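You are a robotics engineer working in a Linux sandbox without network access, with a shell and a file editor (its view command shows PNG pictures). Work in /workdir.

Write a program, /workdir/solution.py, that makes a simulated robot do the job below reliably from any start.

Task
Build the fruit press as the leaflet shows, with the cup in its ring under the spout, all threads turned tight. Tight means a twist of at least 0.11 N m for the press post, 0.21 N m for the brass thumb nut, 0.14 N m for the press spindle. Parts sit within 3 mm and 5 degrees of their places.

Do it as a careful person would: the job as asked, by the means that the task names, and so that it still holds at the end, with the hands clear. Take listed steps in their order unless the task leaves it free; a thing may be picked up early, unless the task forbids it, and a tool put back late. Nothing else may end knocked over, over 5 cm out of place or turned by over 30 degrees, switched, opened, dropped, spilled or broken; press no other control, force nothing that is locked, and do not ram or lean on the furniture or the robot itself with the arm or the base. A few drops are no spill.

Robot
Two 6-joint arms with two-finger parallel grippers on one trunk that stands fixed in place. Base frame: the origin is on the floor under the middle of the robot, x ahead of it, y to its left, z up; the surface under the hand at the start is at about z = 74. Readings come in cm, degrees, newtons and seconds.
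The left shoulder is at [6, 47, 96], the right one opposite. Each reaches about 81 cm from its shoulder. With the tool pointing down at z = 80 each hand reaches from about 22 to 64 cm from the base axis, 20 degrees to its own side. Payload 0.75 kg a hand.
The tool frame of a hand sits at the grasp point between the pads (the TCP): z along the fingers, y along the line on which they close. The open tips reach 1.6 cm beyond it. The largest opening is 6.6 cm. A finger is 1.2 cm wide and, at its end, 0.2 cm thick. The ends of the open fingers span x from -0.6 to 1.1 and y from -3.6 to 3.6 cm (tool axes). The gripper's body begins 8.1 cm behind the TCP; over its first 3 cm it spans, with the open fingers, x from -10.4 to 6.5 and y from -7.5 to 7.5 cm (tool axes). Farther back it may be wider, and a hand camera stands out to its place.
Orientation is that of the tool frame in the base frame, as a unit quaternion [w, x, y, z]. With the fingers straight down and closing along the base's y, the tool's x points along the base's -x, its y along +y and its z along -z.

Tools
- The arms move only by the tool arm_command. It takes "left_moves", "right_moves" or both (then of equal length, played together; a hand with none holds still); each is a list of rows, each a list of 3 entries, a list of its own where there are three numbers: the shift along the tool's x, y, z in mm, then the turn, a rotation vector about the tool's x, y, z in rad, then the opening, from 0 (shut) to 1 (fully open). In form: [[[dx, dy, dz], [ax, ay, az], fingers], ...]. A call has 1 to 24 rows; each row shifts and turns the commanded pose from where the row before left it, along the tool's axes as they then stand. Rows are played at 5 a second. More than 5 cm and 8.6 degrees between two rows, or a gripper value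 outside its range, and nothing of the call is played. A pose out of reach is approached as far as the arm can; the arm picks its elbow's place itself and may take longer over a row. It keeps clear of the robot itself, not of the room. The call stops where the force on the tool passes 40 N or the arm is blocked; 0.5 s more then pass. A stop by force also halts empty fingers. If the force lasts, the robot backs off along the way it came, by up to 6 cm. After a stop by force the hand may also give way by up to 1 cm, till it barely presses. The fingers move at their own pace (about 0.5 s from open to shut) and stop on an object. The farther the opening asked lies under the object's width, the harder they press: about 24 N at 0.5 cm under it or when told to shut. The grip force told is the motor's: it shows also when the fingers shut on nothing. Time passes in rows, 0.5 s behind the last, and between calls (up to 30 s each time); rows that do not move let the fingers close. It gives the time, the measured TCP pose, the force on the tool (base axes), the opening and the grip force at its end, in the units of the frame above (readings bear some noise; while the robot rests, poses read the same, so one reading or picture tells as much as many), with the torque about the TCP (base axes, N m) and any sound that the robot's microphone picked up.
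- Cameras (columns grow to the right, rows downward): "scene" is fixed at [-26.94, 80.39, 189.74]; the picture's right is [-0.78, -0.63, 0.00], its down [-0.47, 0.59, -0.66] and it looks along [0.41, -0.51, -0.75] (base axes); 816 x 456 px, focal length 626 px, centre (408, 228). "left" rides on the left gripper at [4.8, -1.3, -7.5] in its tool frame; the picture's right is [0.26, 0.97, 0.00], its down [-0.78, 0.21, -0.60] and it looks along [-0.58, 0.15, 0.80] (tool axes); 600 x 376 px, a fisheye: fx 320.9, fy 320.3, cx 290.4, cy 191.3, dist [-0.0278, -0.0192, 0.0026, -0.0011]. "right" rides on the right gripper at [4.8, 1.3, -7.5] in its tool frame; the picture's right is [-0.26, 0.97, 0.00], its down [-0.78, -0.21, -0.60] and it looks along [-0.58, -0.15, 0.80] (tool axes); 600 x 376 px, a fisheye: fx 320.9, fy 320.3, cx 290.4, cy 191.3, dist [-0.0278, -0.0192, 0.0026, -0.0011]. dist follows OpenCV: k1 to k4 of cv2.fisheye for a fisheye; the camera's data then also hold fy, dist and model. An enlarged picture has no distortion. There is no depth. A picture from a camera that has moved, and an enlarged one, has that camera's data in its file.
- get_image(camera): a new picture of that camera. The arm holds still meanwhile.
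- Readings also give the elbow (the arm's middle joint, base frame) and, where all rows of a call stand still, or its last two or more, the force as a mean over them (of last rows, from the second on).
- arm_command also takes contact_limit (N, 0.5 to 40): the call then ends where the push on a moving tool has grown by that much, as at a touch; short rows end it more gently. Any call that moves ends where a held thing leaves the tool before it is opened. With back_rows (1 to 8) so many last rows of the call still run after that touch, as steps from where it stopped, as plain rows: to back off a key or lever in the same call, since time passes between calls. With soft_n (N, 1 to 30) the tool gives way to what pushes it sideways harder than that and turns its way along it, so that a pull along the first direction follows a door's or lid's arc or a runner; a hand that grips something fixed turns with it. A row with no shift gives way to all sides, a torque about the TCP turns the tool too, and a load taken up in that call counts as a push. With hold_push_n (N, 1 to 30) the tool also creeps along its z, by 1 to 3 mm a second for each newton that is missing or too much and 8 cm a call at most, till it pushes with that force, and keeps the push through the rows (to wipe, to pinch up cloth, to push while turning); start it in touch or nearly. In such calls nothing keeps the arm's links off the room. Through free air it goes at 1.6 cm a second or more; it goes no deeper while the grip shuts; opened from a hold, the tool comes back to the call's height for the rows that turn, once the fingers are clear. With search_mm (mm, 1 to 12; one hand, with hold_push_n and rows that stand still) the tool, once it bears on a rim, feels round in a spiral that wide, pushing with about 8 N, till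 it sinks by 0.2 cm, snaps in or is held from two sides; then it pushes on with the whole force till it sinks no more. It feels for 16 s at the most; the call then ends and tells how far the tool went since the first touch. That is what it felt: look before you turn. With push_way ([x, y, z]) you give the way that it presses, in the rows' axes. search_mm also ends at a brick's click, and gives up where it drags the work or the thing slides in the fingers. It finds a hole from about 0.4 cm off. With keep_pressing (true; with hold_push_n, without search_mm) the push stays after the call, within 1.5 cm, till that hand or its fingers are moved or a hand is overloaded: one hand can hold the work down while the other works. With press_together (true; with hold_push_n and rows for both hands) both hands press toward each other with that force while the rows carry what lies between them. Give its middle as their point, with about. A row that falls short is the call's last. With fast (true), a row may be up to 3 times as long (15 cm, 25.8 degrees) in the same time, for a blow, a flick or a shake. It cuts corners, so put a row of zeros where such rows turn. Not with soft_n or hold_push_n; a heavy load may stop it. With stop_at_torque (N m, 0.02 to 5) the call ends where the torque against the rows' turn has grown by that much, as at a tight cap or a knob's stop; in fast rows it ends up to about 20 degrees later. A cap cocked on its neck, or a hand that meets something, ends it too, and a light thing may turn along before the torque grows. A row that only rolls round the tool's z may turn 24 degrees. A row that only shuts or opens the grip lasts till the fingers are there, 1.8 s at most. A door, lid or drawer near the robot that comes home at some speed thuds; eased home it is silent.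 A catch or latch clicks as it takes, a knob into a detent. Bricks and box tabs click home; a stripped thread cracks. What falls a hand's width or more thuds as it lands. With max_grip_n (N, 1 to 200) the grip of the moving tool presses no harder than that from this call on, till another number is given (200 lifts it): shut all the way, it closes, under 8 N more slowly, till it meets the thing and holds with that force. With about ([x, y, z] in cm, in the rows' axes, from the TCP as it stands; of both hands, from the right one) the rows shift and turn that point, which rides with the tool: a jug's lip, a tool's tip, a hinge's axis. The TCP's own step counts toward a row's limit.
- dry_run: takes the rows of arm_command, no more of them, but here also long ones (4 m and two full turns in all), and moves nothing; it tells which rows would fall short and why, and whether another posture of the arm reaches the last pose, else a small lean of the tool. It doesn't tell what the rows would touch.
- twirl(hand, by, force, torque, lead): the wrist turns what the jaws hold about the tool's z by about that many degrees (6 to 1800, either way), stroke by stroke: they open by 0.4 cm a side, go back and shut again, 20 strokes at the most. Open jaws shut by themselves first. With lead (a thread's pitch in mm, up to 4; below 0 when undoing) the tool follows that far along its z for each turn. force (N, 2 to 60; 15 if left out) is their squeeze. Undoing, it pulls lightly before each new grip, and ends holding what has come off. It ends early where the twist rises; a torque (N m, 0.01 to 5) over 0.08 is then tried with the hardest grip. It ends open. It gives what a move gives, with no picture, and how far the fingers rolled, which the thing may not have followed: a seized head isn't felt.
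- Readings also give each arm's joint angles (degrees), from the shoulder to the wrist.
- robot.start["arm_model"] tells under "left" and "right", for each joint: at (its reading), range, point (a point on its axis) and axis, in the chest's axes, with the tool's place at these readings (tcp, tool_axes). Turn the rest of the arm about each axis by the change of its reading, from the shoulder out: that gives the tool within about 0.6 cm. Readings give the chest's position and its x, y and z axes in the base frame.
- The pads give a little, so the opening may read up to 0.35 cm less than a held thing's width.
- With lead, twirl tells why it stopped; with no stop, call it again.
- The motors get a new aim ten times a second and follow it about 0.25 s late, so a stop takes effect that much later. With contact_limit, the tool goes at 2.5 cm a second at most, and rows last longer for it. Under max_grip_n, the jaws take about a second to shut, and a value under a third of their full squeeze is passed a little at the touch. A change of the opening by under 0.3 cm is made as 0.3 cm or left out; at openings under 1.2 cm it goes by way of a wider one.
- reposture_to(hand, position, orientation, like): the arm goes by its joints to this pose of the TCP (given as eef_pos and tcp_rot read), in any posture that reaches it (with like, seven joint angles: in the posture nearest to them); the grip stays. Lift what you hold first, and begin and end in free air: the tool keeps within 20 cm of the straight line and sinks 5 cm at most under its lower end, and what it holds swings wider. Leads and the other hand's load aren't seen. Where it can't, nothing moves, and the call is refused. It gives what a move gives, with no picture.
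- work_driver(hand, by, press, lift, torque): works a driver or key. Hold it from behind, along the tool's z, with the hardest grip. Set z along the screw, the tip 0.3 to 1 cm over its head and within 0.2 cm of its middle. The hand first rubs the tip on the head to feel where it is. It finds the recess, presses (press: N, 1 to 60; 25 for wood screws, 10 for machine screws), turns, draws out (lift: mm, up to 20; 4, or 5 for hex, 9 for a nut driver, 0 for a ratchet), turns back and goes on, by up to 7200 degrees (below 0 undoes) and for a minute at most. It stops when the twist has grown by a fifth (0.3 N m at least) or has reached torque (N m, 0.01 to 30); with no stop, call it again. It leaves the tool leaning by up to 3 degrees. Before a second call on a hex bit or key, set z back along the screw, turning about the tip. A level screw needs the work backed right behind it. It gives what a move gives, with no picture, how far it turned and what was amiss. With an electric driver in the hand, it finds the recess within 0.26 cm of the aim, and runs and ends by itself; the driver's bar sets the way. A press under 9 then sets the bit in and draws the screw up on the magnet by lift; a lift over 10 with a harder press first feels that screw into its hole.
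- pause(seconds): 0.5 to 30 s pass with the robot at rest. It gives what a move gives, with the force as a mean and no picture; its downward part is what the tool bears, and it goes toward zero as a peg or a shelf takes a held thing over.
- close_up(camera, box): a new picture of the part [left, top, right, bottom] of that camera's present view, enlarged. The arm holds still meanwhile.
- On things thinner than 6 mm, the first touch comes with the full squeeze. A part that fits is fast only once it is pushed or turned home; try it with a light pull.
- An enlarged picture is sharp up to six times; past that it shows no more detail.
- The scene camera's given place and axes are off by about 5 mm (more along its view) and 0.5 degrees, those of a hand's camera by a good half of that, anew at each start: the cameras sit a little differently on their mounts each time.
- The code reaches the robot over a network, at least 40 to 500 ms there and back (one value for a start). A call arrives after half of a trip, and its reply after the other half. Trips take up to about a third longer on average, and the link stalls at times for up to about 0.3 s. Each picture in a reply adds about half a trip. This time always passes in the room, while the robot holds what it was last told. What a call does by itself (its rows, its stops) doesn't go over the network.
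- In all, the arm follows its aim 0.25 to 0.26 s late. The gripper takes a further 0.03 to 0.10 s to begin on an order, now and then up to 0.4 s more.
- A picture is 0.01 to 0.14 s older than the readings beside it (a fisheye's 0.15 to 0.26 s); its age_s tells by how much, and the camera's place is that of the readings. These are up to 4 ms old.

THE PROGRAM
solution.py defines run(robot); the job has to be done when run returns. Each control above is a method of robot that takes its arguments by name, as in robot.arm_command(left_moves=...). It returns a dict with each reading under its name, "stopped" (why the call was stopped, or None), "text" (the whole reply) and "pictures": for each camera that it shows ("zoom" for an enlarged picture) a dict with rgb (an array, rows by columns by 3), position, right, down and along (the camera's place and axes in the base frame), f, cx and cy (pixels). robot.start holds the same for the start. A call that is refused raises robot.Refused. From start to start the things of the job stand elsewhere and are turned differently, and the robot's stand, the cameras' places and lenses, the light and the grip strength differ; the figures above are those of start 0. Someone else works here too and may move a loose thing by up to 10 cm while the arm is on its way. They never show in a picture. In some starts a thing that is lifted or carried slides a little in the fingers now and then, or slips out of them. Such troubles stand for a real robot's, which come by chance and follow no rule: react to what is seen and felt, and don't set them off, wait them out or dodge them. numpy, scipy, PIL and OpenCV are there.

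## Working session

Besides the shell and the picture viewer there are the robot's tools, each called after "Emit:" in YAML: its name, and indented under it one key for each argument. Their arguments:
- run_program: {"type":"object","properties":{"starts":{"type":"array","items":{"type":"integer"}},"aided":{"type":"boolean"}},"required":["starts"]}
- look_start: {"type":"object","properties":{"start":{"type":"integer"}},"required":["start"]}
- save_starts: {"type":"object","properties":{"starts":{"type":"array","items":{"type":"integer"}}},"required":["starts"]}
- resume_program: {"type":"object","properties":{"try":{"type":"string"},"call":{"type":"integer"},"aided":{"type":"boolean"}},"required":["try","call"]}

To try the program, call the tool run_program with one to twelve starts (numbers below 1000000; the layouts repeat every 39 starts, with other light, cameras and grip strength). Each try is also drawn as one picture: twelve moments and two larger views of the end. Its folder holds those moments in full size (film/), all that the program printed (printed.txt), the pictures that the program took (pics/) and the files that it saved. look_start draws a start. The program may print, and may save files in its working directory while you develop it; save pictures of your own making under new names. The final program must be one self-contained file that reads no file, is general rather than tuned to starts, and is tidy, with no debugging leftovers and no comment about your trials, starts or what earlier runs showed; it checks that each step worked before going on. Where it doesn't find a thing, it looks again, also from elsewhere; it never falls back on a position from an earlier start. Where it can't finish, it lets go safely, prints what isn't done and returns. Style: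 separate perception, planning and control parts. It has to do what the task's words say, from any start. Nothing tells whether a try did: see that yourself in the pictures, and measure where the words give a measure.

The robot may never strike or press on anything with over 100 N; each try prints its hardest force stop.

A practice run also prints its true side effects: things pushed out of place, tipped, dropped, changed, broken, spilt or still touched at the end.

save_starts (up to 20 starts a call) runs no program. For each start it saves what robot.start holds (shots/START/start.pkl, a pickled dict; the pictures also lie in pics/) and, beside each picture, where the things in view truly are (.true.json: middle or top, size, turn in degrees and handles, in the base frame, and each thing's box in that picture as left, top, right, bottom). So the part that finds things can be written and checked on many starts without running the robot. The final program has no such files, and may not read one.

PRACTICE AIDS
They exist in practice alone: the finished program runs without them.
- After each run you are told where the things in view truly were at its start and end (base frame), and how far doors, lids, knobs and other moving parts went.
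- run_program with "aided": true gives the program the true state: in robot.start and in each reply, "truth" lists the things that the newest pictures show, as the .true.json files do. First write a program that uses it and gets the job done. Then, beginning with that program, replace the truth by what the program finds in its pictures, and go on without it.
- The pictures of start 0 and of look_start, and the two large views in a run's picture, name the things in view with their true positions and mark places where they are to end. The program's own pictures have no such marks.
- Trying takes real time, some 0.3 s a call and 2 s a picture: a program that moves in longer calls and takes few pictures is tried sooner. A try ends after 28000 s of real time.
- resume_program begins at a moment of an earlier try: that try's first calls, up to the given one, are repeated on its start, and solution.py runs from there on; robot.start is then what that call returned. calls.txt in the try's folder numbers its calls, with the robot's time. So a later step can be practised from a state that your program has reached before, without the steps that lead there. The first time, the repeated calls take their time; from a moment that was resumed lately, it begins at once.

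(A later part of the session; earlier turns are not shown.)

View /tmp/m.png

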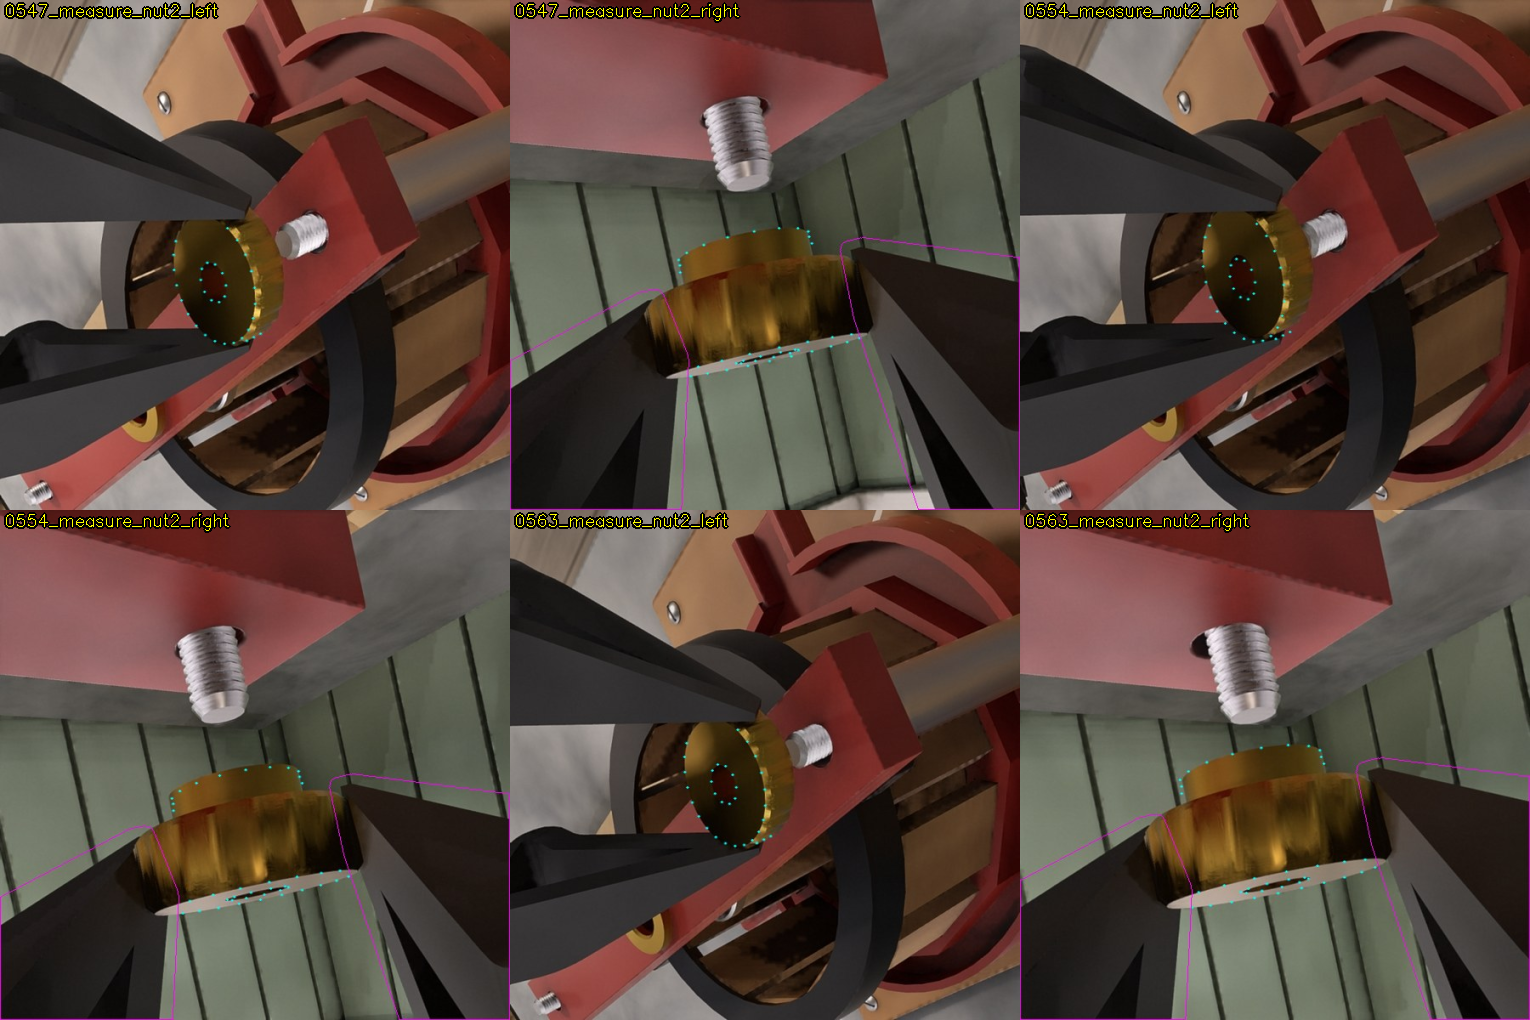

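```bash
cd /workdir; wc -l src/*; cat src/a_geometry.py src/b_robot.py src/c_parts.py
```

```text
   185 src/a_geometry.py
   121 src/b_robot.py
   357 src/c_parts.py
   312 src/d_vision.py
   234 src/e_scene.py
   317 src/f_planning.py
   166 src/g_control.py
   337 src/h_job.py
  2029 total
"""Builds the fruit press of the leaflet with two soft, roughly calibrated arms.

Lengths are in cm and joint angles in degrees. A pose is a 4 x 4 matrix; a twist is a shift and a rotation vector.
"""
import functools
import itertools
import math
from collections import namedtuple

import cv2
import numpy as np

# ======================================================================================================================
# Geometry
# ======================================================================================================================

inv = np.linalg.inv
norm = np.linalg.norm
UP = np.array([0.0, 0.0, 1.0])


def pose(place=(0, 0, 0), axes=None):
    """A pose, or a stack of poses, from places and rotation matrices."""
    place, axes = np.asarray(place, float), np.eye(3) if axes is None else axes
    result = np.zeros(np.broadcast_shapes(place.shape[:-1], axes.shape[:-2]) + (4, 4))
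    result[..., :3, :3], result[..., :3, 3], result[..., 3, 3] = axes, place, 1
    return result


def shift(x=0.0, y=0.0, z=0.0):
    return pose(np.stack(np.broadcast_arrays(x, y, z), -1))


def turn(axis, degrees):
    """A turn, or a stack of turns, about the x, y or z axis."""
    angle = np.radians(degrees)
    i, j = {"x": (1, 2), "y": (2, 0), "z": (0, 1)}[axis]
    result = np.zeros(np.shape(angle) + (4, 4)) + np.eye(4)
    result[..., i, i] = result[..., j, j] = np.cos(angle)
    result[..., j, i] = np.sin(angle)
    result[..., i, j] = -result[..., j, i]
    return result


def standing(x, y, z, yaw=0.0):
    return shift(x, y, z) @ turn("z", yaw)


def from_twist(twist):
    return pose(twist[:3], cv2.Rodrigues(np.array(twist[3:], float))[0])


def to_twist(frame):
    axes = frame[..., :3, :3]
    sine = (axes[..., [2, 0, 1], [1, 2, 0]] - axes[..., [1, 2, 0], [2, 0, 1]]) / 2
    length = norm(sine, axis=-1, keepdims=True)
    angle = np.arctan2(length, (np.trace(axes, axis1=-2, axis2=-1)[..., None] - 1) / 2)
    return np.concatenate([frame[..., :3, 3], sine * angle / np.maximum(length, 1e-12)], -1)


def adjoint(frame):
    """The matrix that carries a small twist out of a frame into its parent."""
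    axes = frame[:3, :3]
    return np.block([[axes, np.cross(frame[:3, 3], axes.T).T], [np.zeros((3, 3)), axes]])


def spread(shifts, degrees):
    """The covariance of a twist, from its standard deviations along and about the axes."""
    return np.diag(np.r_[np.ones(3) * shifts, np.radians(np.ones(3) * degrees)] ** 2)


def spread_about(frame, pivot, shifts, degrees):
    """The covariance of a frame's twist when it may shift along the axes of a pivot and turn about them."""
    carry = adjoint(inv(frame) @ pivot)
    return carry @ spread(shifts, degrees) @ carry.T


def moved(frame, points):
    return np.asarray(points, float) @ np.swapaxes(frame[..., :3, :3], -1, -2) + (
        frame[..., None, :3, 3] if np.ndim(points) > 1 else frame[..., :3, 3])


def quaternion_of(frame):
    vector = cv2.Rodrigues(frame[:3, :3].copy())[0].ravel()
    return [math.cos(norm(vector) / 2), *(vector / norm(vector) * math.sin(norm(vector) / 2)).tolist()]


def grid(*ranges):
    """All combinations of some values, one flat array for each."""
    return [values.ravel() for values in np.meshgrid(*ranges, indexing="ij")]


def squared_up(axes):
    left, _, right = np.linalg.svd(axes)
    return left @ right


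def yaw_of(frame):
    return math.degrees(math.atan2(frame[1, 0], frame[0, 0]))


def lean_of(frame):
    return math.degrees(math.acos(min(1.0, frame[2, 2])))


def wrapped(degrees, period=360):
    return (degrees + period / 2) % period - period / 2


def gap_between(first, second):
    """How far two poses are apart, in cm and in degrees."""
    twist = to_twist(inv(first) @ second)
    return norm(twist[..., :3], axis=-1), np.degrees(norm(twist[..., 3:], axis=-1))


def between(first, second, shares):
    twist = to_twist(inv(first) @ second)
    return np.array([first @ from_twist(twist * share) for share in shares])


class Solids:
    """A set of blocks and tubes. An item is (pose of the middle, half sizes, bore); a block's bore is below zero."""

    def __init__(self, items):
        self.inward = inv(np.array([item[0] for item in items]).reshape(-1, 4, 4))
        self.half = np.array([item[1] for item in items], float).reshape(-1, 1, 3)
        self.bore = np.array([item[2] for item in items], float).reshape(-1, 1)

    def _distances(self, points, chosen):
        local, half, bore = moved(self.inward[chosen], points), self.half[chosen], self.bore[chosen]
        over = np.abs(local) - half
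        radius = np.hypot(local[..., 0], local[..., 1])
        wall = np.maximum(radius - half[..., 0], np.where(bore > 0, bore - radius, -np.inf))
        x, y, z = np.where(bore < 0, over[..., 0], wall), np.where(bore < 0, over[..., 1], wall.clip(None, 0)), over[..., 2]
        outside = np.sqrt(x.clip(0) ** 2 + y.clip(0) ** 2 + z.clip(0) ** 2)
        return outside + np.maximum(np.maximum(x, z), np.where(bore < 0, y, x)).clip(None, 0)

    def clearance(self, centres, radii, enough):
        """For each set of balls, their least distance to the solids, up to the distance that is enough."""
        result = np.full(len(centres), float(enough))
        middles = centres.mean(1)
        extent = (norm(centres - middles[:, None], axis=2) + radii).max(1)
        near = self._distances(middles, slice(None)) < extent + enough
        for k in np.flatnonzero(near.any(1)):
            sets = np.flatnonzero(near[k])
            distances = self._distances(centres[sets].reshape(-1, 3), [k]).reshape(len(sets), -1)
            result[sets] = np.minimum(result[sets], (distances - radii).min(1))
        return result

    def hide(self, eye, points, skin=0.03):
        """Which points cannot be seen from the eye."""
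        start = moved(self.inward, [eye])
        ray = moved(self.inward, points) - start + 1e-9
        half = self.half - skin
        ends = (-half - start) / ray, (half - start) / ray
        enter, leave = np.minimum(*ends).max(2).clip(0), np.maximum(*ends).min(2).clip(None, 1)
        square = (ray[..., :2] ** 2).sum(2)
        nearest = -(ray[..., :2] * start[..., :2]).sum(2) / square
        miss = ((start[..., :2] + nearest[..., None] * ray[..., :2]) ** 2).sum(2)
        outer = np.where(self.bore < 0, np.inf, np.sqrt((half[..., 0] ** 2 - miss).clip(0) / square))
        inner = np.where(self.bore > 0, np.sqrt(((self.bore + skin) ** 2 - miss).clip(0) / square), 0)
        enter, leave = np.maximum(enter, nearest - outer), np.minimum(leave, nearest + outer)
        return ((enter < np.minimum(leave, nearest - inner)) | (np.maximum(enter, nearest + inner) < leave)).any(0)


def block(x, y, z, frame=np.eye(4)):
    """A solid block over three ranges."""
    ranges = np.sort(np.array([x, y, z], float))
    return frame @ pose(ranges.mean(1)), np.ptp(ranges, axis=1) / 2, -1.0


def tube(radius, z, bore=0.0, frame=np.eye(4)):
    return frame @ shift(z=np.mean(z)), np.array([radius, radius, np.ptp(z) / 2]), bore


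def corners_of(item):
    middle, half, bore = item
    around = np.sqrt(2 if bore < 0 else 1.17) * np.exp(1j * np.pi / 4 * np.arange(1, 9, 2 if bore < 0 else 1))
    return moved(middle, [half * [at.real, at.imag, z] for at in around for z in (-1, 1)])


def placed(frame, items):
    return [(frame @ middle, half, bore) for middle, half, bore in items]


# ======================================================================================================================
# The robot's build
# ======================================================================================================================

SIDES = {"left": 1, "right": -1}
UPPER_ARM, ELBOW_BEND, FOREARM, HAND_LENGTH = 30.594, 11.31, 30.0, 19.97
JOINT_RANGE = np.array([[-170, -98, 24, -169, 6, -169], [170, 70, 172, 169, 123, 169]], float)
FULL_OPENING, FINGER_TIP, PAD_MIDDLE = 6.6, 1.6, 0.3


class Chain:
    """The build of one arm. Its joints, its camera and its stand may be off their drawing by a little."""

    def __init__(self, hand, mount):
        self.hand, self.side, self.stated_mount = hand, SIDES[hand], mount
        self.adjust(np.zeros(18))

    def adjust(self, errors):
        self.offsets, self.mount = errors[:6], self.stated_mount @ from_twist(errors[6:12])
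        self.stand = shift(6.0, 47.0 * self.side, 96.0) @ from_twist(errors[12:])
        return self

    def frames(self, joints):
        """The poses of elbow, wrist and tool for joint readings, which may be stacked."""
        side, q = self.side, np.moveaxis(joints + self.offsets, -1, 0)
        elbow = self.stand @ turn("z", -side * q[0]) @ turn("y", q[1] + ELBOW_BEND) @ shift(z=UPPER_ARM)
        wrist = elbow @ turn("y", q[2] - ELBOW_BEND) @ shift(z=FOREARM)
        return elbow, wrist, wrist @ turn("z", -side * q[3]) @ turn("y", q[4]) @ standing(0, 0, HAND_LENGTH, -side * q[5])

    def tool(self, joints):
        return self.frames(joints)[2]

    def camera(self, joints):
        return self.tool(joints) @ self.mount

    def joints_for(self, tool):
        """Joint readings for tool poses, elbow up and wrist bent down; NaN where the arm is too short."""
        side, tool = self.side, inv(self.stand) @ tool
        x, y, z = np.moveaxis(tool[..., :3, 3] - HAND_LENGTH * tool[..., :3, 2], -1, 0)
        cosine = (x * x + y * y + z * z - UPPER_ARM ** 2 - FOREARM ** 2) / (2 * UPPER_ARM * FOREARM)
        bend = np.arccos(np.where(np.abs(cosine) <= 1, cosine, np.nan))
        rise = np.arctan2(np.hypot(x, y), z) - np.arctan2(FOREARM * np.sin(bend), UPPER_ARM + FOREARM * np.cos(bend))
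        swing = np.arctan2(y, x)
        rest = turn("y", -np.degrees(rise + bend)) @ turn("z", -np.degrees(swing)) @ tool
        joints = [-side * swing, rise, bend, -side * np.arctan2(rest[..., 1, 2], rest[..., 0, 2]),
                  np.arccos(rest[..., 2, 2].clip(-1, 1)), -side * np.arctan2(rest[..., 2, 1], -rest[..., 2, 0])]
        return np.degrees(np.stack(joints, -1)) + [0, -ELBOW_BEND, ELBOW_BEND, 0, 0, 0] - self.offsets

    def jacobian(self, joints):
        """The tool's twist, in its own axes, for a degree of each joint."""
        return to_twist(inv(self.tool(joints)) @ self.tool(joints + 0.01 * np.eye(6))).T / 0.01

    def bearing_to(self, place):
        return math.degrees(math.atan2(*(place[:2] - self.stand[:2, 3])[::-1]))

    def solids(self, joints, opening):
        elbow, wrist, tool = self.frames(joints)
        return [tube(5.0, (-UPPER_ARM, 3), frame=elbow), tube(3.6, (-FOREARM, 3), frame=wrist),
                *placed(tool, hand_solids(opening))]


DRAWN = {hand: Chain(hand, np.eye(4)) for hand in SIDES}


def joint_room(joints):
    """How many degrees the joint that is nearest to an end of its range has left."""
    return np.nan_to_num(np.minimum(joints - JOINT_RANGE[0], JOINT_RANGE[1] - joints), nan=-99).min(-1)


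def pointing(place, bearing=0.0, tilt=0.0, roll=0.0):
    """A tool pose: fingers down, swung out by tilt toward the bearing, then rolled about themselves."""
    return pose(place) @ turn("z", bearing) @ turn("y", 180 - np.asarray(tilt)) @ turn("z", roll)


def pinching(place, bearing, tilt, depth):
    """A tool pose like pointing, with the place between the pads at some depth from their tips."""
    return pointing(place, bearing, tilt) @ shift(-PAD_MIDDLE, 0, np.subtract(depth, FINGER_TIP))


def finger_section(z):
    """A finger's range across (x) and outward from half the opening (y) at a place along it."""
    along = [-7.5, -5.6, -4.4, FINGER_TIP]
    return [np.interp(z, along, ends) for ends in
            ([-1.9, -2.5, -2.6, -0.25], [1.9, 2.6, 2.6, 0.85], [0.6, 0.6, 0.5, 0.0], [2.5, 2.5, 2.45, 0.2])]


def finger_corners(opening, sign, stations):
    sections = [(z, finger_section(z)) for z in stations]
    return np.array([(x, sign * (opening / 2 + y), z) for z, ends in sections for x in ends[:2] for y in ends[2:]])


def finger_balls(opening):
    """Balls (x, y, z, radius) that fill both fingers."""
    balls = []
    for z in (1.5, 1.1, 0.5, -0.2, -1.1, -2.2, -3.4, -4.7, -6.3):
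        left, right, inner, outer = finger_section(z)
        radius = (outer - inner) / 2 + 0.02
        balls += [(x, sign * (opening + inner + outer) / 2, z, radius)
                  for x in np.linspace(left + 0.8 * radius, right - 0.8 * radius, 3) for sign in (1, -1)]
    return np.array(balls)


def body_balls(hand):
    """Balls that fill the gripper's rail, its camera, the bracket opposite and the wrist."""
    rail = [(x, y, -8.8, 1.55) for x in (-0.8, 0.8) for y in np.linspace(-6.4, 6.4, 8)]
    camera = [(5.4, -1.3 * SIDES[hand], -8.4, 1.3), (3.2, -1.3 * SIDES[hand], -8.8, 0.8)]
    bracket = [(-8.4, -0.9, -11.6, 2.3), (-8.4, 0.9, -11.6, 2.3), (-5.0, 0, -12.3, 1.6), (-2.8, 0, -9.8, 1.5)]
    return np.array(rail + camera + bracket + [(-0.8, 0, -11.8, 3.0), (0, 0, -15, 3.7), (0, 0, -19.5, 3.6)])


def hand_solids(opening, wider=0.0):
    """Solids round a hand, in its tool's frame, whose fingers may open wider."""
    solids = [tube(3.8, (-HAND_LENGTH - 2, -9)), block((-10.4, -2), (-2.3, 2.3), (-13.7, -9.3)),
              block((-2.0, 2.0), (-7.6, 7.6), (-10, -7.3)), block((2, 6.5), (-2.4, 2.4), (-9.5, -7.2))]
    for near, far in itertools.pairwise((FINGER_TIP, 0.8, -0.2, -1.5, -3, -7.3)):
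        left, right, _, outer = finger_section(max(far, -4.4))
        solids += [block((left, right), (sign * opening / 2, sign * ((opening + wider) / 2 + outer)), (far, near))
                   for sign in (1, -1)]
    return solids


# ======================================================================================================================
# The parts, each in a frame at the middle of its underside
# ======================================================================================================================

TABLE, WALL_TOP = 74.0, 115.5


def rectangle(x, y):
    return np.array([(x[0], y[0]), (x[1], y[0]), (x[1], y[1]), (x[0], y[1])], float)


def polygon(apothem, count):
    angles = np.arange(count) * 2 * np.pi / count
    return np.c_[np.cos(angles), np.sin(angles)] * apothem / np.cos(np.pi / count)


def both(half):
    return -half, half


Grip = namedtuple("Grip", "tool width cost")
ALL_TILTS, TOP_TILTS = np.arange(-130, 131, 10), np.r_[-60:0:10, 0:66:5]


class Shape:
    """What a part is like: points on its edges, round sides, spots of colour, the solids that fill it and its grips.

    An edge's sign tells that it is brighter on its left (1) or right (-1); a key edge is level and easy to see."""

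    def __init__(self, spacing, period=360):
        self.spacing, self.period = spacing, period
        self.edges, self.rounds, self.spots, self.solids, self.grips = np.zeros((0, 8)), [], [], [], []
< truncated lines 349-361 >
...e, frame=np.eye(4)):
        for start, end in zip(corners, np.roll(corners, -1, 0)):
            self.line((*start, z), (*end, z), sign, key, frame)

    def circle(self, radius, z, sign=0, key=False, frame=np.eye(4), span=180):
        count = max(10, round(radius * np.radians(2 * span) / self.spacing))
        angles = np.radians(span) * ((2 * np.arange(count) + 1) / count - 1)
        cos, sin = np.cos(angles), np.sin(angles)
        self._add(np.c_[radius * cos, radius * sin, 0 * cos + z], np.c_[-sin, cos, 0 * cos], sign, key, frame)

    def box(self, x, y, z, key=False, frame=np.eye(4)):
        self.solids.append(block(x, y, z, frame))
        self.loop(rectangle(x, y), z[0], frame=frame)
        self.loop(rectangle(x, y), z[1], key=key, frame=frame)
        for corner in rectangle(x, y):
            self.line((*corner, z[0]), (*corner, z[1]), frame=frame)

    def side(self, radius, z, bore=0.0, frame=np.eye(4)):
        self.solids.append(tube(radius, z, bore, frame))
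        self.rounds.append((frame, radius, np.linspace(*z, max(2, round(np.ptp(z) / self.spacing)) + 2)[1:-1]))

    def rod(self, radius, z, bore=0.0, key=False, frame=np.eye(4)):
        self.side(radius, z, bore, frame)
        self.circle(radius, z[0], frame=frame)
        self.circle(radius, z[1], key=key, frame=frame)
        if bore:
            self.circle(bore, z[1], key=key, frame=frame)

    def paint(self, colour, corners, z):
        self.spots += [(colour, np.array([*corner, z])) for corner in corners]

    def grip(self, width, place, bearings, tilts, depth, cost=0.0):
        """Grips across a width at a place, as far as the hand keeps clear of the rest of the part."""
        tools = pinching(place, *grid(bearings, tilts), depth)
        balls = np.vstack([finger_balls(width + 0.6), body_balls("left"), body_balls("right")])
        rooms = [Solids(self.solids).clearance(moved(tools @ shift(z=-back), balls[:, :3]), balls[:, 3], 1) for back in (0, 1, 3)]
        self.grips += [Grip(tool, width, cost) for tool in tools[np.min(rooms, 0) > 0.18]]

    def joined(self, others):
        """This shape together with others, each given with its pose."""
        whole = Shape(self.spacing, self.period)
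        for shape, frame in [(self, np.eye(4)), *others]:
            rows = np.c_[moved(frame, shape.edges[:, :3]), shape.edges[:, 3:6] @ frame[:3, :3].T, shape.edges[:, 6:]]
            whole.edges = np.vstack([whole.edges, rows])
            whole.rounds += [(frame @ inner, radius, heights) for inner, radius, heights in shape.rounds]
            whole.spots += [(colour, moved(frame, point)) for colour, point in shape.spots]
            whole.solids += placed(frame, shape.solids)
        return whole

    def corners(self):
        return np.vstack([corners_of(solid) for solid in self.solids])

    @property
    def middle(self):
        return (self.corners.min(0) + self.corners.max(0)) / 2

    def outline(self, eye):
        """Points, directions and signs of all edges, with those that the round sides show to this eye."""
        rows = [self.edges[self.edges[:, 7] < 2, :7]]
        for frame, radius, heights in self.rounds:
            x, y, _ = moved(inv(frame), eye)
            for sign in (1, -1) if math.hypot(x, y) > radius else ():
                angle = math.atan2(y, x) + sign * math.acos(radius / math.hypot(x, y))
                points = np.c_[np.tile([radius * math.cos(angle), radius * math.sin(angle)], (len(heights), 1)), heights]
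                rows.append(np.c_[moved(frame, points), np.tile([*frame[:3, 2], 0], (len(heights), 1))])
        rows = np.vstack(rows)
        return rows[:, :3], rows[:, 3:6], rows[:, 6]


BOARD_TOP, TRAY_FLOOR, LUG_TOP, SLOT_TOP, STUD_TOP = 1.2, 5.68, 6.98, 7.49, 8.1
SLOT_RADIUS, STUD_SPAN, RING_PLACE = 5.9, 10.8, -12.2
SLOT_BEARINGS = (54, 18, -18, -54, -90), (-126, -162, 162, 126, 90)
STAVE_HALF, STAVE_LENGTH = (0.5, 1.45), 9.8
POST_SHOULDER, POST_LENGTH, YOKE_HEIGHT, BUSH_TOP, BAR_HEIGHT = 11.2, 13.8, 1.55, 2.0, 7.75


def base_shape():
    shape = Shape(0.7)
    shape.circle(8.79, 6.99, key=True, span=165)
    shape.circle(8.38, 6.99, -1, span=165)
    shape.circle(8.78, 4.98, span=165)
    shape.loop(polygon(6.84, 10), SLOT_TOP, 1, key=True)
    shape.loop(polygon(5.05, 10), SLOT_TOP, -1, key=True)
    shape.loop(polygon(5.05, 10), TRAY_FLOOR, 1)
    for bearing in sum(SLOT_BEARINGS, ()):
        shape.loop(rectangle((5.364, 6.433), both(1.495)), SLOT_TOP, -1, frame=turn("z", bearing))
        shape.solids.append(block((5.05, 6.84), both(1.9), (TRAY_FLOOR, SLOT_TOP), turn("z", bearing)))
    shape.loop(rectangle((-15.87, 9.89), both(13.4)), BOARD_TOP - 0.03, key=True)
    shape.circle(2.99, BOARD_TOP, -1, key=True, frame=shift(RING_PLACE))
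    shape.circle(3.3, BOARD_TOP, 1, frame=shift(RING_PLACE))
    for side in (1, -1):
        for x in both(1.43):
            shape.line((x, side * 8.8, 6.85), (x, side * 12.32, 6.85), key=True)
            shape.line((x, side * 8.8, 5.17), (x, side * 12.32, 5.17))
        shape.line((-1.43, side * 12.32, 6.85), (1.43, side * 12.32, 6.85), key=True)
        shape.solids.append(block(both(1.43), (side * 8.4, side * 12.32), (5.17, 6.85)))
        shape.side(0.36, (LUG_TOP, STUD_TOP), frame=shift(y=side * STUD_SPAN))
        shape.circle(0.3, STUD_TOP, frame=shift(y=side * STUD_SPAN))
        for y in (1.33, 0.97):
            shape.line((-8.8, side * y, 6.65), (-11.2, side * y, 6.65))
        for x in (-14.45, 8.46):
            shape.circle(0.41, BOARD_TOP + 0.1, frame=shift(x, side * 11.97))
        shape.paint("red", [(0, side * 9.5), (-10, side * 0.6)], LUG_TOP)
        shape.paint("wood", [(-14, side * 9), (-9, side * 11), (-14, side * 5), (7, side * 11)], BOARD_TOP)
    shape.solids += [tube(8.79, (5.0, 6.99), 8.38), tube(8.79, (5.0, TRAY_FLOOR)), tube(6.5, (BOARD_TOP, 5.0)),
                     block((-11.2, -8.6), both(1.33), (5.0, 6.65)), block((-15.87, 9.89), both(13.4), (0, BOARD_TOP - 0.03))]
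    shape.paint("red", [*polygon(7.4, 12), *polygon(3, 4)], SLOT_TOP)
    return shape


def stave_shape():
    shape, (x, y) = Shape(0.6, 180), STAVE_HALF
    shape.solids.append(block(both(x), both(y), (0.1, STAVE_LENGTH - 0.1)))
    for z in (0.15, STAVE_LENGTH - 0.15):
        shape.loop(rectangle(both(x), both(y)), z)
    shape.loop(rectangle(both(x - 0.15), both(y - 0.15)), STAVE_LENGTH, key=True)
    for corner in rectangle(both(x), both(y)):
        shape.line((*corner, 0.15), (*corner, STAVE_LENGTH - 0.15))
    shape.paint("wood", [(0, 0)], STAVE_LENGTH)
    for aside in (-0.5, 0, 0.5):
        shape.grip(2 * x, (0, aside, STAVE_LENGTH - 1.1), [90], TOP_TILTS, 0.8, abs(aside) / 2)
    shape.grip(2 * y, (0, 0, STAVE_LENGTH - 1.0), [0], TOP_TILTS, 0.7, 0.5)
    shape.grip(2 * y, (0, 0, STAVE_LENGTH - 0.45), [0], TOP_TILTS, 0.3, 1.0)
    shape.grip(2 * y, (0, 0, STAVE_LENGTH - 3.0), [0], ALL_TILTS, 0.3, 1.5)
    shape.grip(2 * x, (0, 0, STAVE_LENGTH - 3.0), [90], ALL_TILTS, 0.8, 1.0)
    upside_down = shift(z=STAVE_LENGTH) @ turn("x", 180)
    shape.symmetries = np.concatenate([shape.symmetries, upside_down @ shape.symmetries])
    return shape


def stave_rack_shape():
    shape = Shape(0.7, 180)
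    shape.box(both(10.76), both(5.3), (0, 2.58), key=True)
    shape.paint("wood", [(x, y) for x in (-10, -6.3, -2.1, 2.1, 6.3, 10) for y in (-4.5, 0, 4.5)], 2.58)
    return shape


def ram_shape():
    shape = Shape(0.5, 0)
    shape.rod(4.88, (0, 1.3), key=True)
    shape.side(1.39, (1.3, 10.6))
    shape.circle(1.39, 1.3)
    shape.side(1.5, (10.6, 11.2))
    shape.circle(1.5, 10.6)
    shape.circle(1.42, 11.2, key=True)
    shape.paint("wood", polygon(3.6, 8), 1.3)
    shape.paint("plain", polygon(0.4, 3), 11.2)
    shape.grip(2.9, (0, 0, 10.3), [0], TOP_TILTS, 0.8)
    shape.grip(2.8, (0, 0, 6.5), [0], ALL_TILTS, 0.7, 0.5)
    return shape


def cup_shape():
    shape = Shape(0.4, 0)
    shape.side(2.68, (0, 3.1), 2.5)
    shape.circle(2.68, 0.05)
    shape.rod(2.78, (3.11, 3.4), 2.5, key=True)
    shape.solids.append(tube(2.68, (0, 0.2)))
    shape.paint("plain", polygon(1.5, 6), 3.4)
    shape.grip(5.45, (0, 0, 2.5), [0], TOP_TILTS, 0.6)
    return shape


def hoop_shape():
    shape = Shape(0.6, 180)
    shape.side(7.09, (0, 1.6), 6.75)
    shape.solids.append(tube(7.09, (1.3, 1.6), 5.56))
    shape.circle(7.09, 0)
    shape.circle(7.09, 1.6, key=True)
    shape.circle(5.56, 1.6, key=True)
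    for side in (1, -1):
        shape.box(both(1.15), sorted((side * 7.0, side * 8.8)), (0.35, 1.55), key=True)
        shape.paint("dark", [(x, side * y) for x in both(0.5) for y in (7.6, 8.3)], 1.6)
    shape.paint("dark", polygon(6.1, 12), 1.6)
    shape.paint("light", [*polygon(3, 4), *polygon(9, 6)], 1.6)
    for bearing in range(-72, 73, 36):
        shape.grip(1.53, moved(turn("z", bearing), (6.32, 0, 1.0)), [bearing + 90], TOP_TILTS, 0.5)
    return shape


def yoke_shape():
    shape = Shape(0.6, 180)
    shape.box(both(12.4), both(1.5), (0, YOKE_HEIGHT), key=True)
    shape.rod(1.4, (YOKE_HEIGHT, BUSH_TOP), 0.75, key=True)
    for side in (1, -1):
        shape.circle(0.44, YOKE_HEIGHT, -1, frame=shift(side * STUD_SPAN))
        shape.paint("red", [(side * x, y) for x in (3, 6, 9, 11.8) for y in both(0.8)], YOKE_HEIGHT)
    for x in (-4.5, -2.5, 0, 2.5, 4.5):
        shape.grip(3.0, (x, 0, 0.9), [0], TOP_TILTS, 0.5, abs(x) / 2.5)
    shape.leans = [shift(z=1.05) @ turn("x", lean) @ shift(z=-0.9) for lean in both(10)]
    return shape


def post_rack_shape():
    shape = Shape(0.6, 180)
    shape.box(both(12.9), both(2.8), (0, 2.8), key=True)
    shape.paint("wood", [(x, y) for x in (-12.1, -8.3, -2.5, 2.5, 8.3, 12.1) for y in both(1.9)], 2.8)
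    return shape


def post_shape():
    shape = Shape(0.5, 0)
    shape.rod(0.9, (0, POST_SHOULDER))
    shape.side(0.38, (POST_SHOULDER, POST_LENGTH - 0.1))
    shape.circle(0.3, POST_LENGTH)
    shape.grip(1.8, (0, 0, 10.3), [0], ALL_TILTS, 0.6)
    shape.grip(1.8, (0, 0, 6.0), [0], ALL_TILTS, 0.6, 0.3)
    return shape


def nut_shape():
    shape = Shape(0.35, 0)
    shape.rod(0.92, (0, 0.4))
    shape.side(1.5, (0.45, 1.45), 0.44)
    shape.circle(1.41, 1.5, key=True)
    shape.circle(0.44, 1.5, key=True)
    shape.paint("wood", polygon(0.8, 3), 1.5)
    shape.grip(3.0, (0, 0, 1.05), [0], TOP_TILTS, 0.5)
    return shape


LYING = shift(-5, 0, 0.7) @ turn("y", 85) @ turn("z", 90)


def spindle_shape():
    shape = Shape(0.4, 180)
    shape.side(0.68, (0, 6.6))
    shape.circle(0.6, 0)
    shape.rod(1.3, (6.6, 8.65))
    shape.circle(1.1, 8.8)
    for side in (1, -1):
        shape.side(0.5, (1.3, 4.15), frame=shift(z=BAR_HEIGHT) @ turn("y", side * 90))
        shape.circle(0.4, 4.2, frame=shift(z=BAR_HEIGHT) @ turn("y", side * 90))
    shape.grip(2.6, (0, 0, BAR_HEIGHT), np.arange(-30, 31, 15), TOP_TILTS, 0.6)
    shape.grip(1.4, (0, 0, 4.2), np.arange(0, 180, 30), ALL_TILTS, 0.45, 1.0)
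    return shape


def lying_spindle_shape():
    shape = Shape(0.4).joined([(spindle_shape(), LYING)])
    for side in (1, -1):
        shape.line((side * 0.68, 0, 0), (side * 0.68, 0, 6.6), key=2, frame=LYING)
        shape.line((side * 1.3, 0, 6.6), (side * 1.3, 0, 8.8), key=2, frame=LYING)
        for z in (BAR_HEIGHT - 0.5, BAR_HEIGHT + 0.5):
            shape.line((side * 1.3, 0, z), (side * 4.2, 0, z), key=2, frame=LYING)
    shape.spots += [("dark", moved(LYING, (x, 0, z))) for x in both(0.5) for z in (7.2, 8.2)]
    shape.spots += [("plain", moved(LYING, point)) for point in ((0, 0, 1), (0, 0, 4), (3, 0, 7.7), (-3, 0, 7.7))]
    return shape


def leaflet_shape():
    shape, lean = Shape(1.5), turn("y", 30)
    shape.solids += [block((0, 0.3), both(21), (0, 29.7), lean), block((6, 17), both(21), (0, 10))]
    for z in (0, 29.7):
        shape.line((0, -21, z), (0, 21, z), key=True, frame=lean)
    for y in both(21):
        shape.line((0, y, 0), (0, y, 29.7), frame=lean)
    for z in (0.8, 28.9):
        shape.spots += [("paper", moved(lean, (0, y, z))) for y in (-20.3, -15, -10, -5, 0, 20.3)]
    shape.spots += [("paper", moved(lean, (0, y, 15))) for y in both(20.4)]
    return shape


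def room_solids(press):
    """The bench, the robot's own platform and the low walls that stand to the left of the press and behind it."""
    x, y = press[:2, 3]
    return [block((-50, 200), both(200), (0, TABLE)), block((-30, 17.4), both(63), (0, 83.6)),
            block((-100, 200), (y + 65.5, y + 78), (0, WALL_TOP)), block((x + 53, x + 66), both(200), (0, WALL_TOP))]


BASE, STAVE, STAVE_RACK, RAM, CUP = base_shape(), stave_shape(), stave_rack_shape(), ram_shape(), cup_shape()
HOOP, YOKE, POST_RACK, POST, NUT = hoop_shape(), yoke_shape(), post_rack_shape(), post_shape(), nut_shape()
SPINDLE, LYING_SPINDLE, LEAFLET = spindle_shape(), lying_spindle_shape(), leaflet_shape()
SPINDLE_SEAT = shift(z=0.8)
STAVE_SEATS = [shift(4.2 * i, 2.8 * j, 0.8) for j in (1, -1) for i in range(-2, 3)]
POST_SEATS = [shift(10.5 * side, 0, 2.8) for side in (1, -1)]
NUT_SEATS = [shift(5.6 * side, 0, 2.8) for side in (1, -1)]

# How a round part is held for turning, and a thread: turns from its first to its end, cm a turn, N m when tight.
Hold = namedtuple("Hold", "width height depth")
Thread = namedtuple("Thread", "hold turns pitch twist")
POST_THREAD, NUT_THREAD = Thread(Hold(1.8, 10.3, 0.8), 4, 0.125, 0.11), Thread(Hold(3.0, 1.05, 0.5), 6.5, 0.125, 0.21)
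SPINDLE_THREAD = Thread(Hold(2.6, BAR_HEIGHT, 0.6), 4, 0.3, 0.14)

# Where a part is to go in the press: the poses at which it may be let go and their costs, the height at which it
# first meets the press, the shift from there to where it hovers, and by how much it may miss the mouth.
Target = namedtuple("Target", "name seats costs mouth hover play thread", defaults=[UP, 0.1, None])
STAVE_TOP, YOKE_LEVEL = TRAY_FLOOR + STAVE_LENGTH, LUG_TOP + POST_SHOULDER
POST_TOP = LUG_TOP + POST_LENGTH


def stave_target(bearing):
    seat = turn("z", bearing) @ shift(SLOT_RADIUS, 0, TRAY_FLOOR)
    return Target(f"stave at {bearing} degrees", [seat, shift(z=1.15) @ seat], [0, 0.5], SLOT_TOP, play=0.12)


def post_target(hand):
    return Target(f"{hand} post", [shift(0, SIDES[hand] * STUD_SPAN, LUG_TOP + 0.5)], [0], STUD_TOP, thread=POST_THREAD)


def nut_target(hand):
    seat = shift(0, SIDES[hand] * STUD_SPAN, YOKE_LEVEL + YOKE_HEIGHT + 0.8)
    return Target(f"{hand} nut", [seat], [0], POST_TOP, thread=NUT_THREAD)


HOOP_TARGET = Target("hoop", [shift(z=STAVE_TOP - 1.35)], [0], STAVE_TOP, play=0.13)
RAM_TARGET = Target("ram", [shift(z=TRAY_FLOOR)], [0], SLOT_TOP, 9.8 * UP, 0.13)
YOKE_TARGET = Target("yoke", [standing(0, 0, YOKE_LEVEL, 90)], [0], POST_TOP)
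SPINDLE_TARGET = Target("spindle", standing(0, 0, YOKE_LEVEL + BUSH_TOP - 0.3, np.arange(0, 180, 15)), [0] * 12,
                        YOKE_LEVEL + BUSH_TOP, thread=SPINDLE_THREAD)
CUP_TARGET = Target("cup", [shift(RING_PLACE, 0, BOARD_TOP)], [0], BOARD_TOP, np.array([-3.0, 0, 1.0]), 0.13)
```

```bash
cd /workdir; cat src/g_control.py
```

```text
# ======================================================================================================================
# Control
# ======================================================================================================================

def tool_reading(reply, hand):
    w, *axis = reply[hand + "_tcp_rot"]
    return from_twist([*reply[hand + "_eef_pos"], *(np.array(axis) / norm(axis) * 2 * math.atan2(norm(axis), w))])


def joint_reading(reply, hand):
    """The joint readings, sharpened with the finer reading of the tool's pose."""
    joints = np.delete(reply[hand + "_joint angles"], 2).astype(float)
    weights = np.array([1 / 0.01] * 3 + [1 / 0.002] * 3)
    rates = DRAWN[hand].jacobian(joints) * weights[:, None]
    error = to_twist(inv(DRAWN[hand].tool(joints)) @ tool_reading(reply, hand)) * weights
    return joints + np.linalg.solve(rates.T @ rates + np.eye(6) / 0.1 ** 2, rates.T @ error)


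def usual_trail(hand, joints):
    """By how much the joints trail their commands when falling (first row) and rising, through weight and friction."""
    heights = (DRAWN[hand].tool(joints + np.degrees(0.001) * np.eye(7, 6, -1)) @ shift(z=-10))[:, 2, 3]
    levers = (heights[1:] - heights[0]) / 0.001
    friction = [0.16, 0.05, 0.31, 0.18, 0.18, 0.2] + np.abs(levers) * [0, 0.015, 0.005, 0.009, 0, 0]
    return levers * [0, 0.0224, 0.0141, 0.052, 0.03, 0] + np.outer([-1, 1], friction)


class Arm:
    """Moves one arm along joint paths.

    Friction makes each joint trail its command, so the command leads it by what it has trailed in that direction."""

    JUMP = np.array([0.13, 0.2, 0.25, 0.45, 0.33, 0.4])

    def __init__(self, robot, chain):
        self.robot, self.chain, self.hand = robot, chain, chain.hand
        self.extra_trail, self.rising = np.zeros((2, 6)), np.zeros(6, int)
        self.opening = self.sent_opening = FULL_OPENING
        self.load, self.in_step = None, False
        self._take(robot.start)
        self.sent = tool_reading(robot.start, self.hand)

    def _take(self, reply):
        self.joints = joint_reading(reply, self.hand)
        self.width, self.stopped = reply[self.hand + "_gripper_width"], reply.get("stopped")
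        self.force, self.torque = (np.array(reply[self.hand + key]) for key in ("_wrist_force", "_ft_torque"))

    @property
    def tool(self):
        return self.chain.tool(self.joints)

    @property
    def solids(self):
        return self.chain.solids(self.joints, self.width)

    @property
    def load_pose(self):
        return self.tool @ self.load.in_tool

    @property
    def load_solids(self):
        return placed(self.load_pose, self.load.shape.solids) if self.load else []

    def _trail(self, joints):
        return usual_trail(self.hand, joints) + self.extra_trail

    def get_in_step(self):
        """Rows are steps from the robot's commanded pose, which is only known after it was given in full."""
        command = self.joints + self._trail(self.joints).mean(0)
        tool = DRAWN[self.hand].tool(command)
        self._take(self.robot.reposture_to(hand=self.hand, position=tool[:3, 3].tolist(), orientation=quaternion_of(tool),
                                           like=np.insert(command, 2, 0).tolist()))
        self.sent, self.in_step = tool, True

    def _play(self, commands, **options):
        """Sends commanded joint angles as rows, after one that waits for the fingers if their opening is new."""
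        tools = np.concatenate([[self.sent] * (1 + (self.opening != self.sent_opening)), DRAWN[self.hand].tool(commands)])
        share = float(np.clip(self.opening / FULL_OPENING, 0, 1))
        rows = [[(10 * step[:3]).tolist(), step[3:].tolist(), share] for step in to_twist(inv(tools[:-1]) @ tools[1:]).round(7)]
        reply = self.robot.arm_command(**{self.hand + "_moves": rows}, **options)
        self._take(reply)
        self.sent, self.sent_opening = tool_reading(reply, self.hand) if self.stopped else tools[-1], self.opening
        self.in_step = self.in_step and not self.stopped

    @property
    def _command(self):
        command = DRAWN[self.hand].joints_for(self.sent)
        return self.joints if np.isnan(command).any() else self.joints + wrapped(command - self.joints)

    def _commands(self, postures):
        """The commands that bring the joints to each posture in turn."""
        commands, reached = [self._command], self.joints.copy()
        for goal in postures:
            going = np.abs(goal - reached) > 0.15 * self.JUMP
            self.rising[going], reached[going] = (goal > reached)[going], goal[going]
            commands.append(np.where(going, reached + self._trail(reached)[self.rising, range(6)], commands[-1]))
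        return np.array(commands[1:])

    def _learn(self, before):
        """Takes note of how far the joints trail after a move through free air."""
        surprise = self._command - self.joints - self._trail(self.joints)[self.rising, range(6)]
        slid = (2 * self.rising - 1) * (self.joints - before) > 0.8 * self.JUMP
        self.extra_trail[self.rising, range(6)] += 0.1 * surprise.clip(-1, 1) * slid

    def follow(self, path, pace=1.0, free=True, **options):
        """Runs along a joint path, starting and ending gently. Tells whether it got to the end."""
        far, turned = gap_between(*(self.chain.tool(part) for part in (path[:-1], path[1:])))
        run = np.r_[0, np.cumsum(np.max([far / 3.2, turned / 6.2, np.abs(np.diff(path, axis=0)).max(1) / 9], 0))] / pace
        legs = max(1, math.ceil(run[-1] / 19))
        ramp = np.ones(1)
        while ramp.sum() < run[-1] / legs:
            ramp = np.minimum(1, 0.3 * np.minimum(np.arange(len(ramp) + 1), np.arange(len(ramp), -1, -1)) + 0.3)
        for leg in range(legs):
            marks = (leg + np.cumsum(ramp) / ramp.sum()) * run[-1] / legs
            before = self.joints
            self._play(self._commands(np.stack([np.interp(marks, run, angles) for angles in path.T], 1)), **options)
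            if self.stopped:
                return False
            if free and self.in_step:
                self._learn(before)
        return True

    def trace(self, tools, pace=0.4, free=True, **options):
        """Takes the tool through a series of poses."""
        path = np.vstack([self.joints, self.chain.joints_for(tools)])
        if not joint_room(path[1:]).min() > -4:
            raise Stuck(f"out of the {self.hand} arm's reach")
        return self.follow(path, pace, free, **options)

    def line(self, goal, pace=0.4, free=True, **options):
        far, turned = gap_between(self.tool, goal)
        return self.trace(between(self.tool, goal, np.linspace(0, 1, 2 + int(far + turned / 3))[1:]), pace, free, **options)

    def withdraw(self, distance, pace):
        """Draws the hand back along its fingers, as far as its joints allow."""
        path = self.chain.joints_for(self.tool @ shift(z=-np.linspace(0, distance, 11)))
        able = np.minimum.accumulate(joint_room(path)) > min(0, joint_room(self.joints) - 0.5)
        if able.sum() > 1:
            self.follow(path[able], pace)

    def approach(self, goal, back, points, within, tries=6, way=None):
        """Slides the tool to a goal from a shift back, till points that ride with it land within some distance
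        of their places, seen along a way (that of the slide, if none is given). Tells how far off they are.

        A sticking joint cannot creep, so each correction takes a new run-up."""
        way, aim = back / norm(back) if way is None else way, goal
        for attempt in range(tries):
            shares = [1, 1, 0.65, 0.3, 0] if attempt else [1, 0.65, 0.3, 0]
            self._play(self._commands(self.chain.joints_for(pose(np.outer(shares, back)) @ aim)))
            landed = pose(-way * (way @ (self.tool - goal)[:3, 3])) @ self.tool
            off = norm(np.cross(moved(landed, points) - moved(goal, points), way), axis=1).max()
            note("approach", attempt, off=off, miss=(moved(self.tool, points) - moved(goal, points)).mean(0), force=self.force)
            if off < within or self.stopped:
                break
            aim = aim @ from_twist(0.55 * to_twist(inv(landed) @ goal))
        self.bias = inv(goal) @ aim
        return off

    def relax(self):
        """Takes the push off whatever the tool leans on, leaving the joints where they are."""
        self._play((self.joints + self._trail(self.joints).mean(0))[None])

    def open_to(self, opening, **options):
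        self.opening, self.sent_opening = opening, None
        self._play(np.zeros((0, 6)), **options)
```

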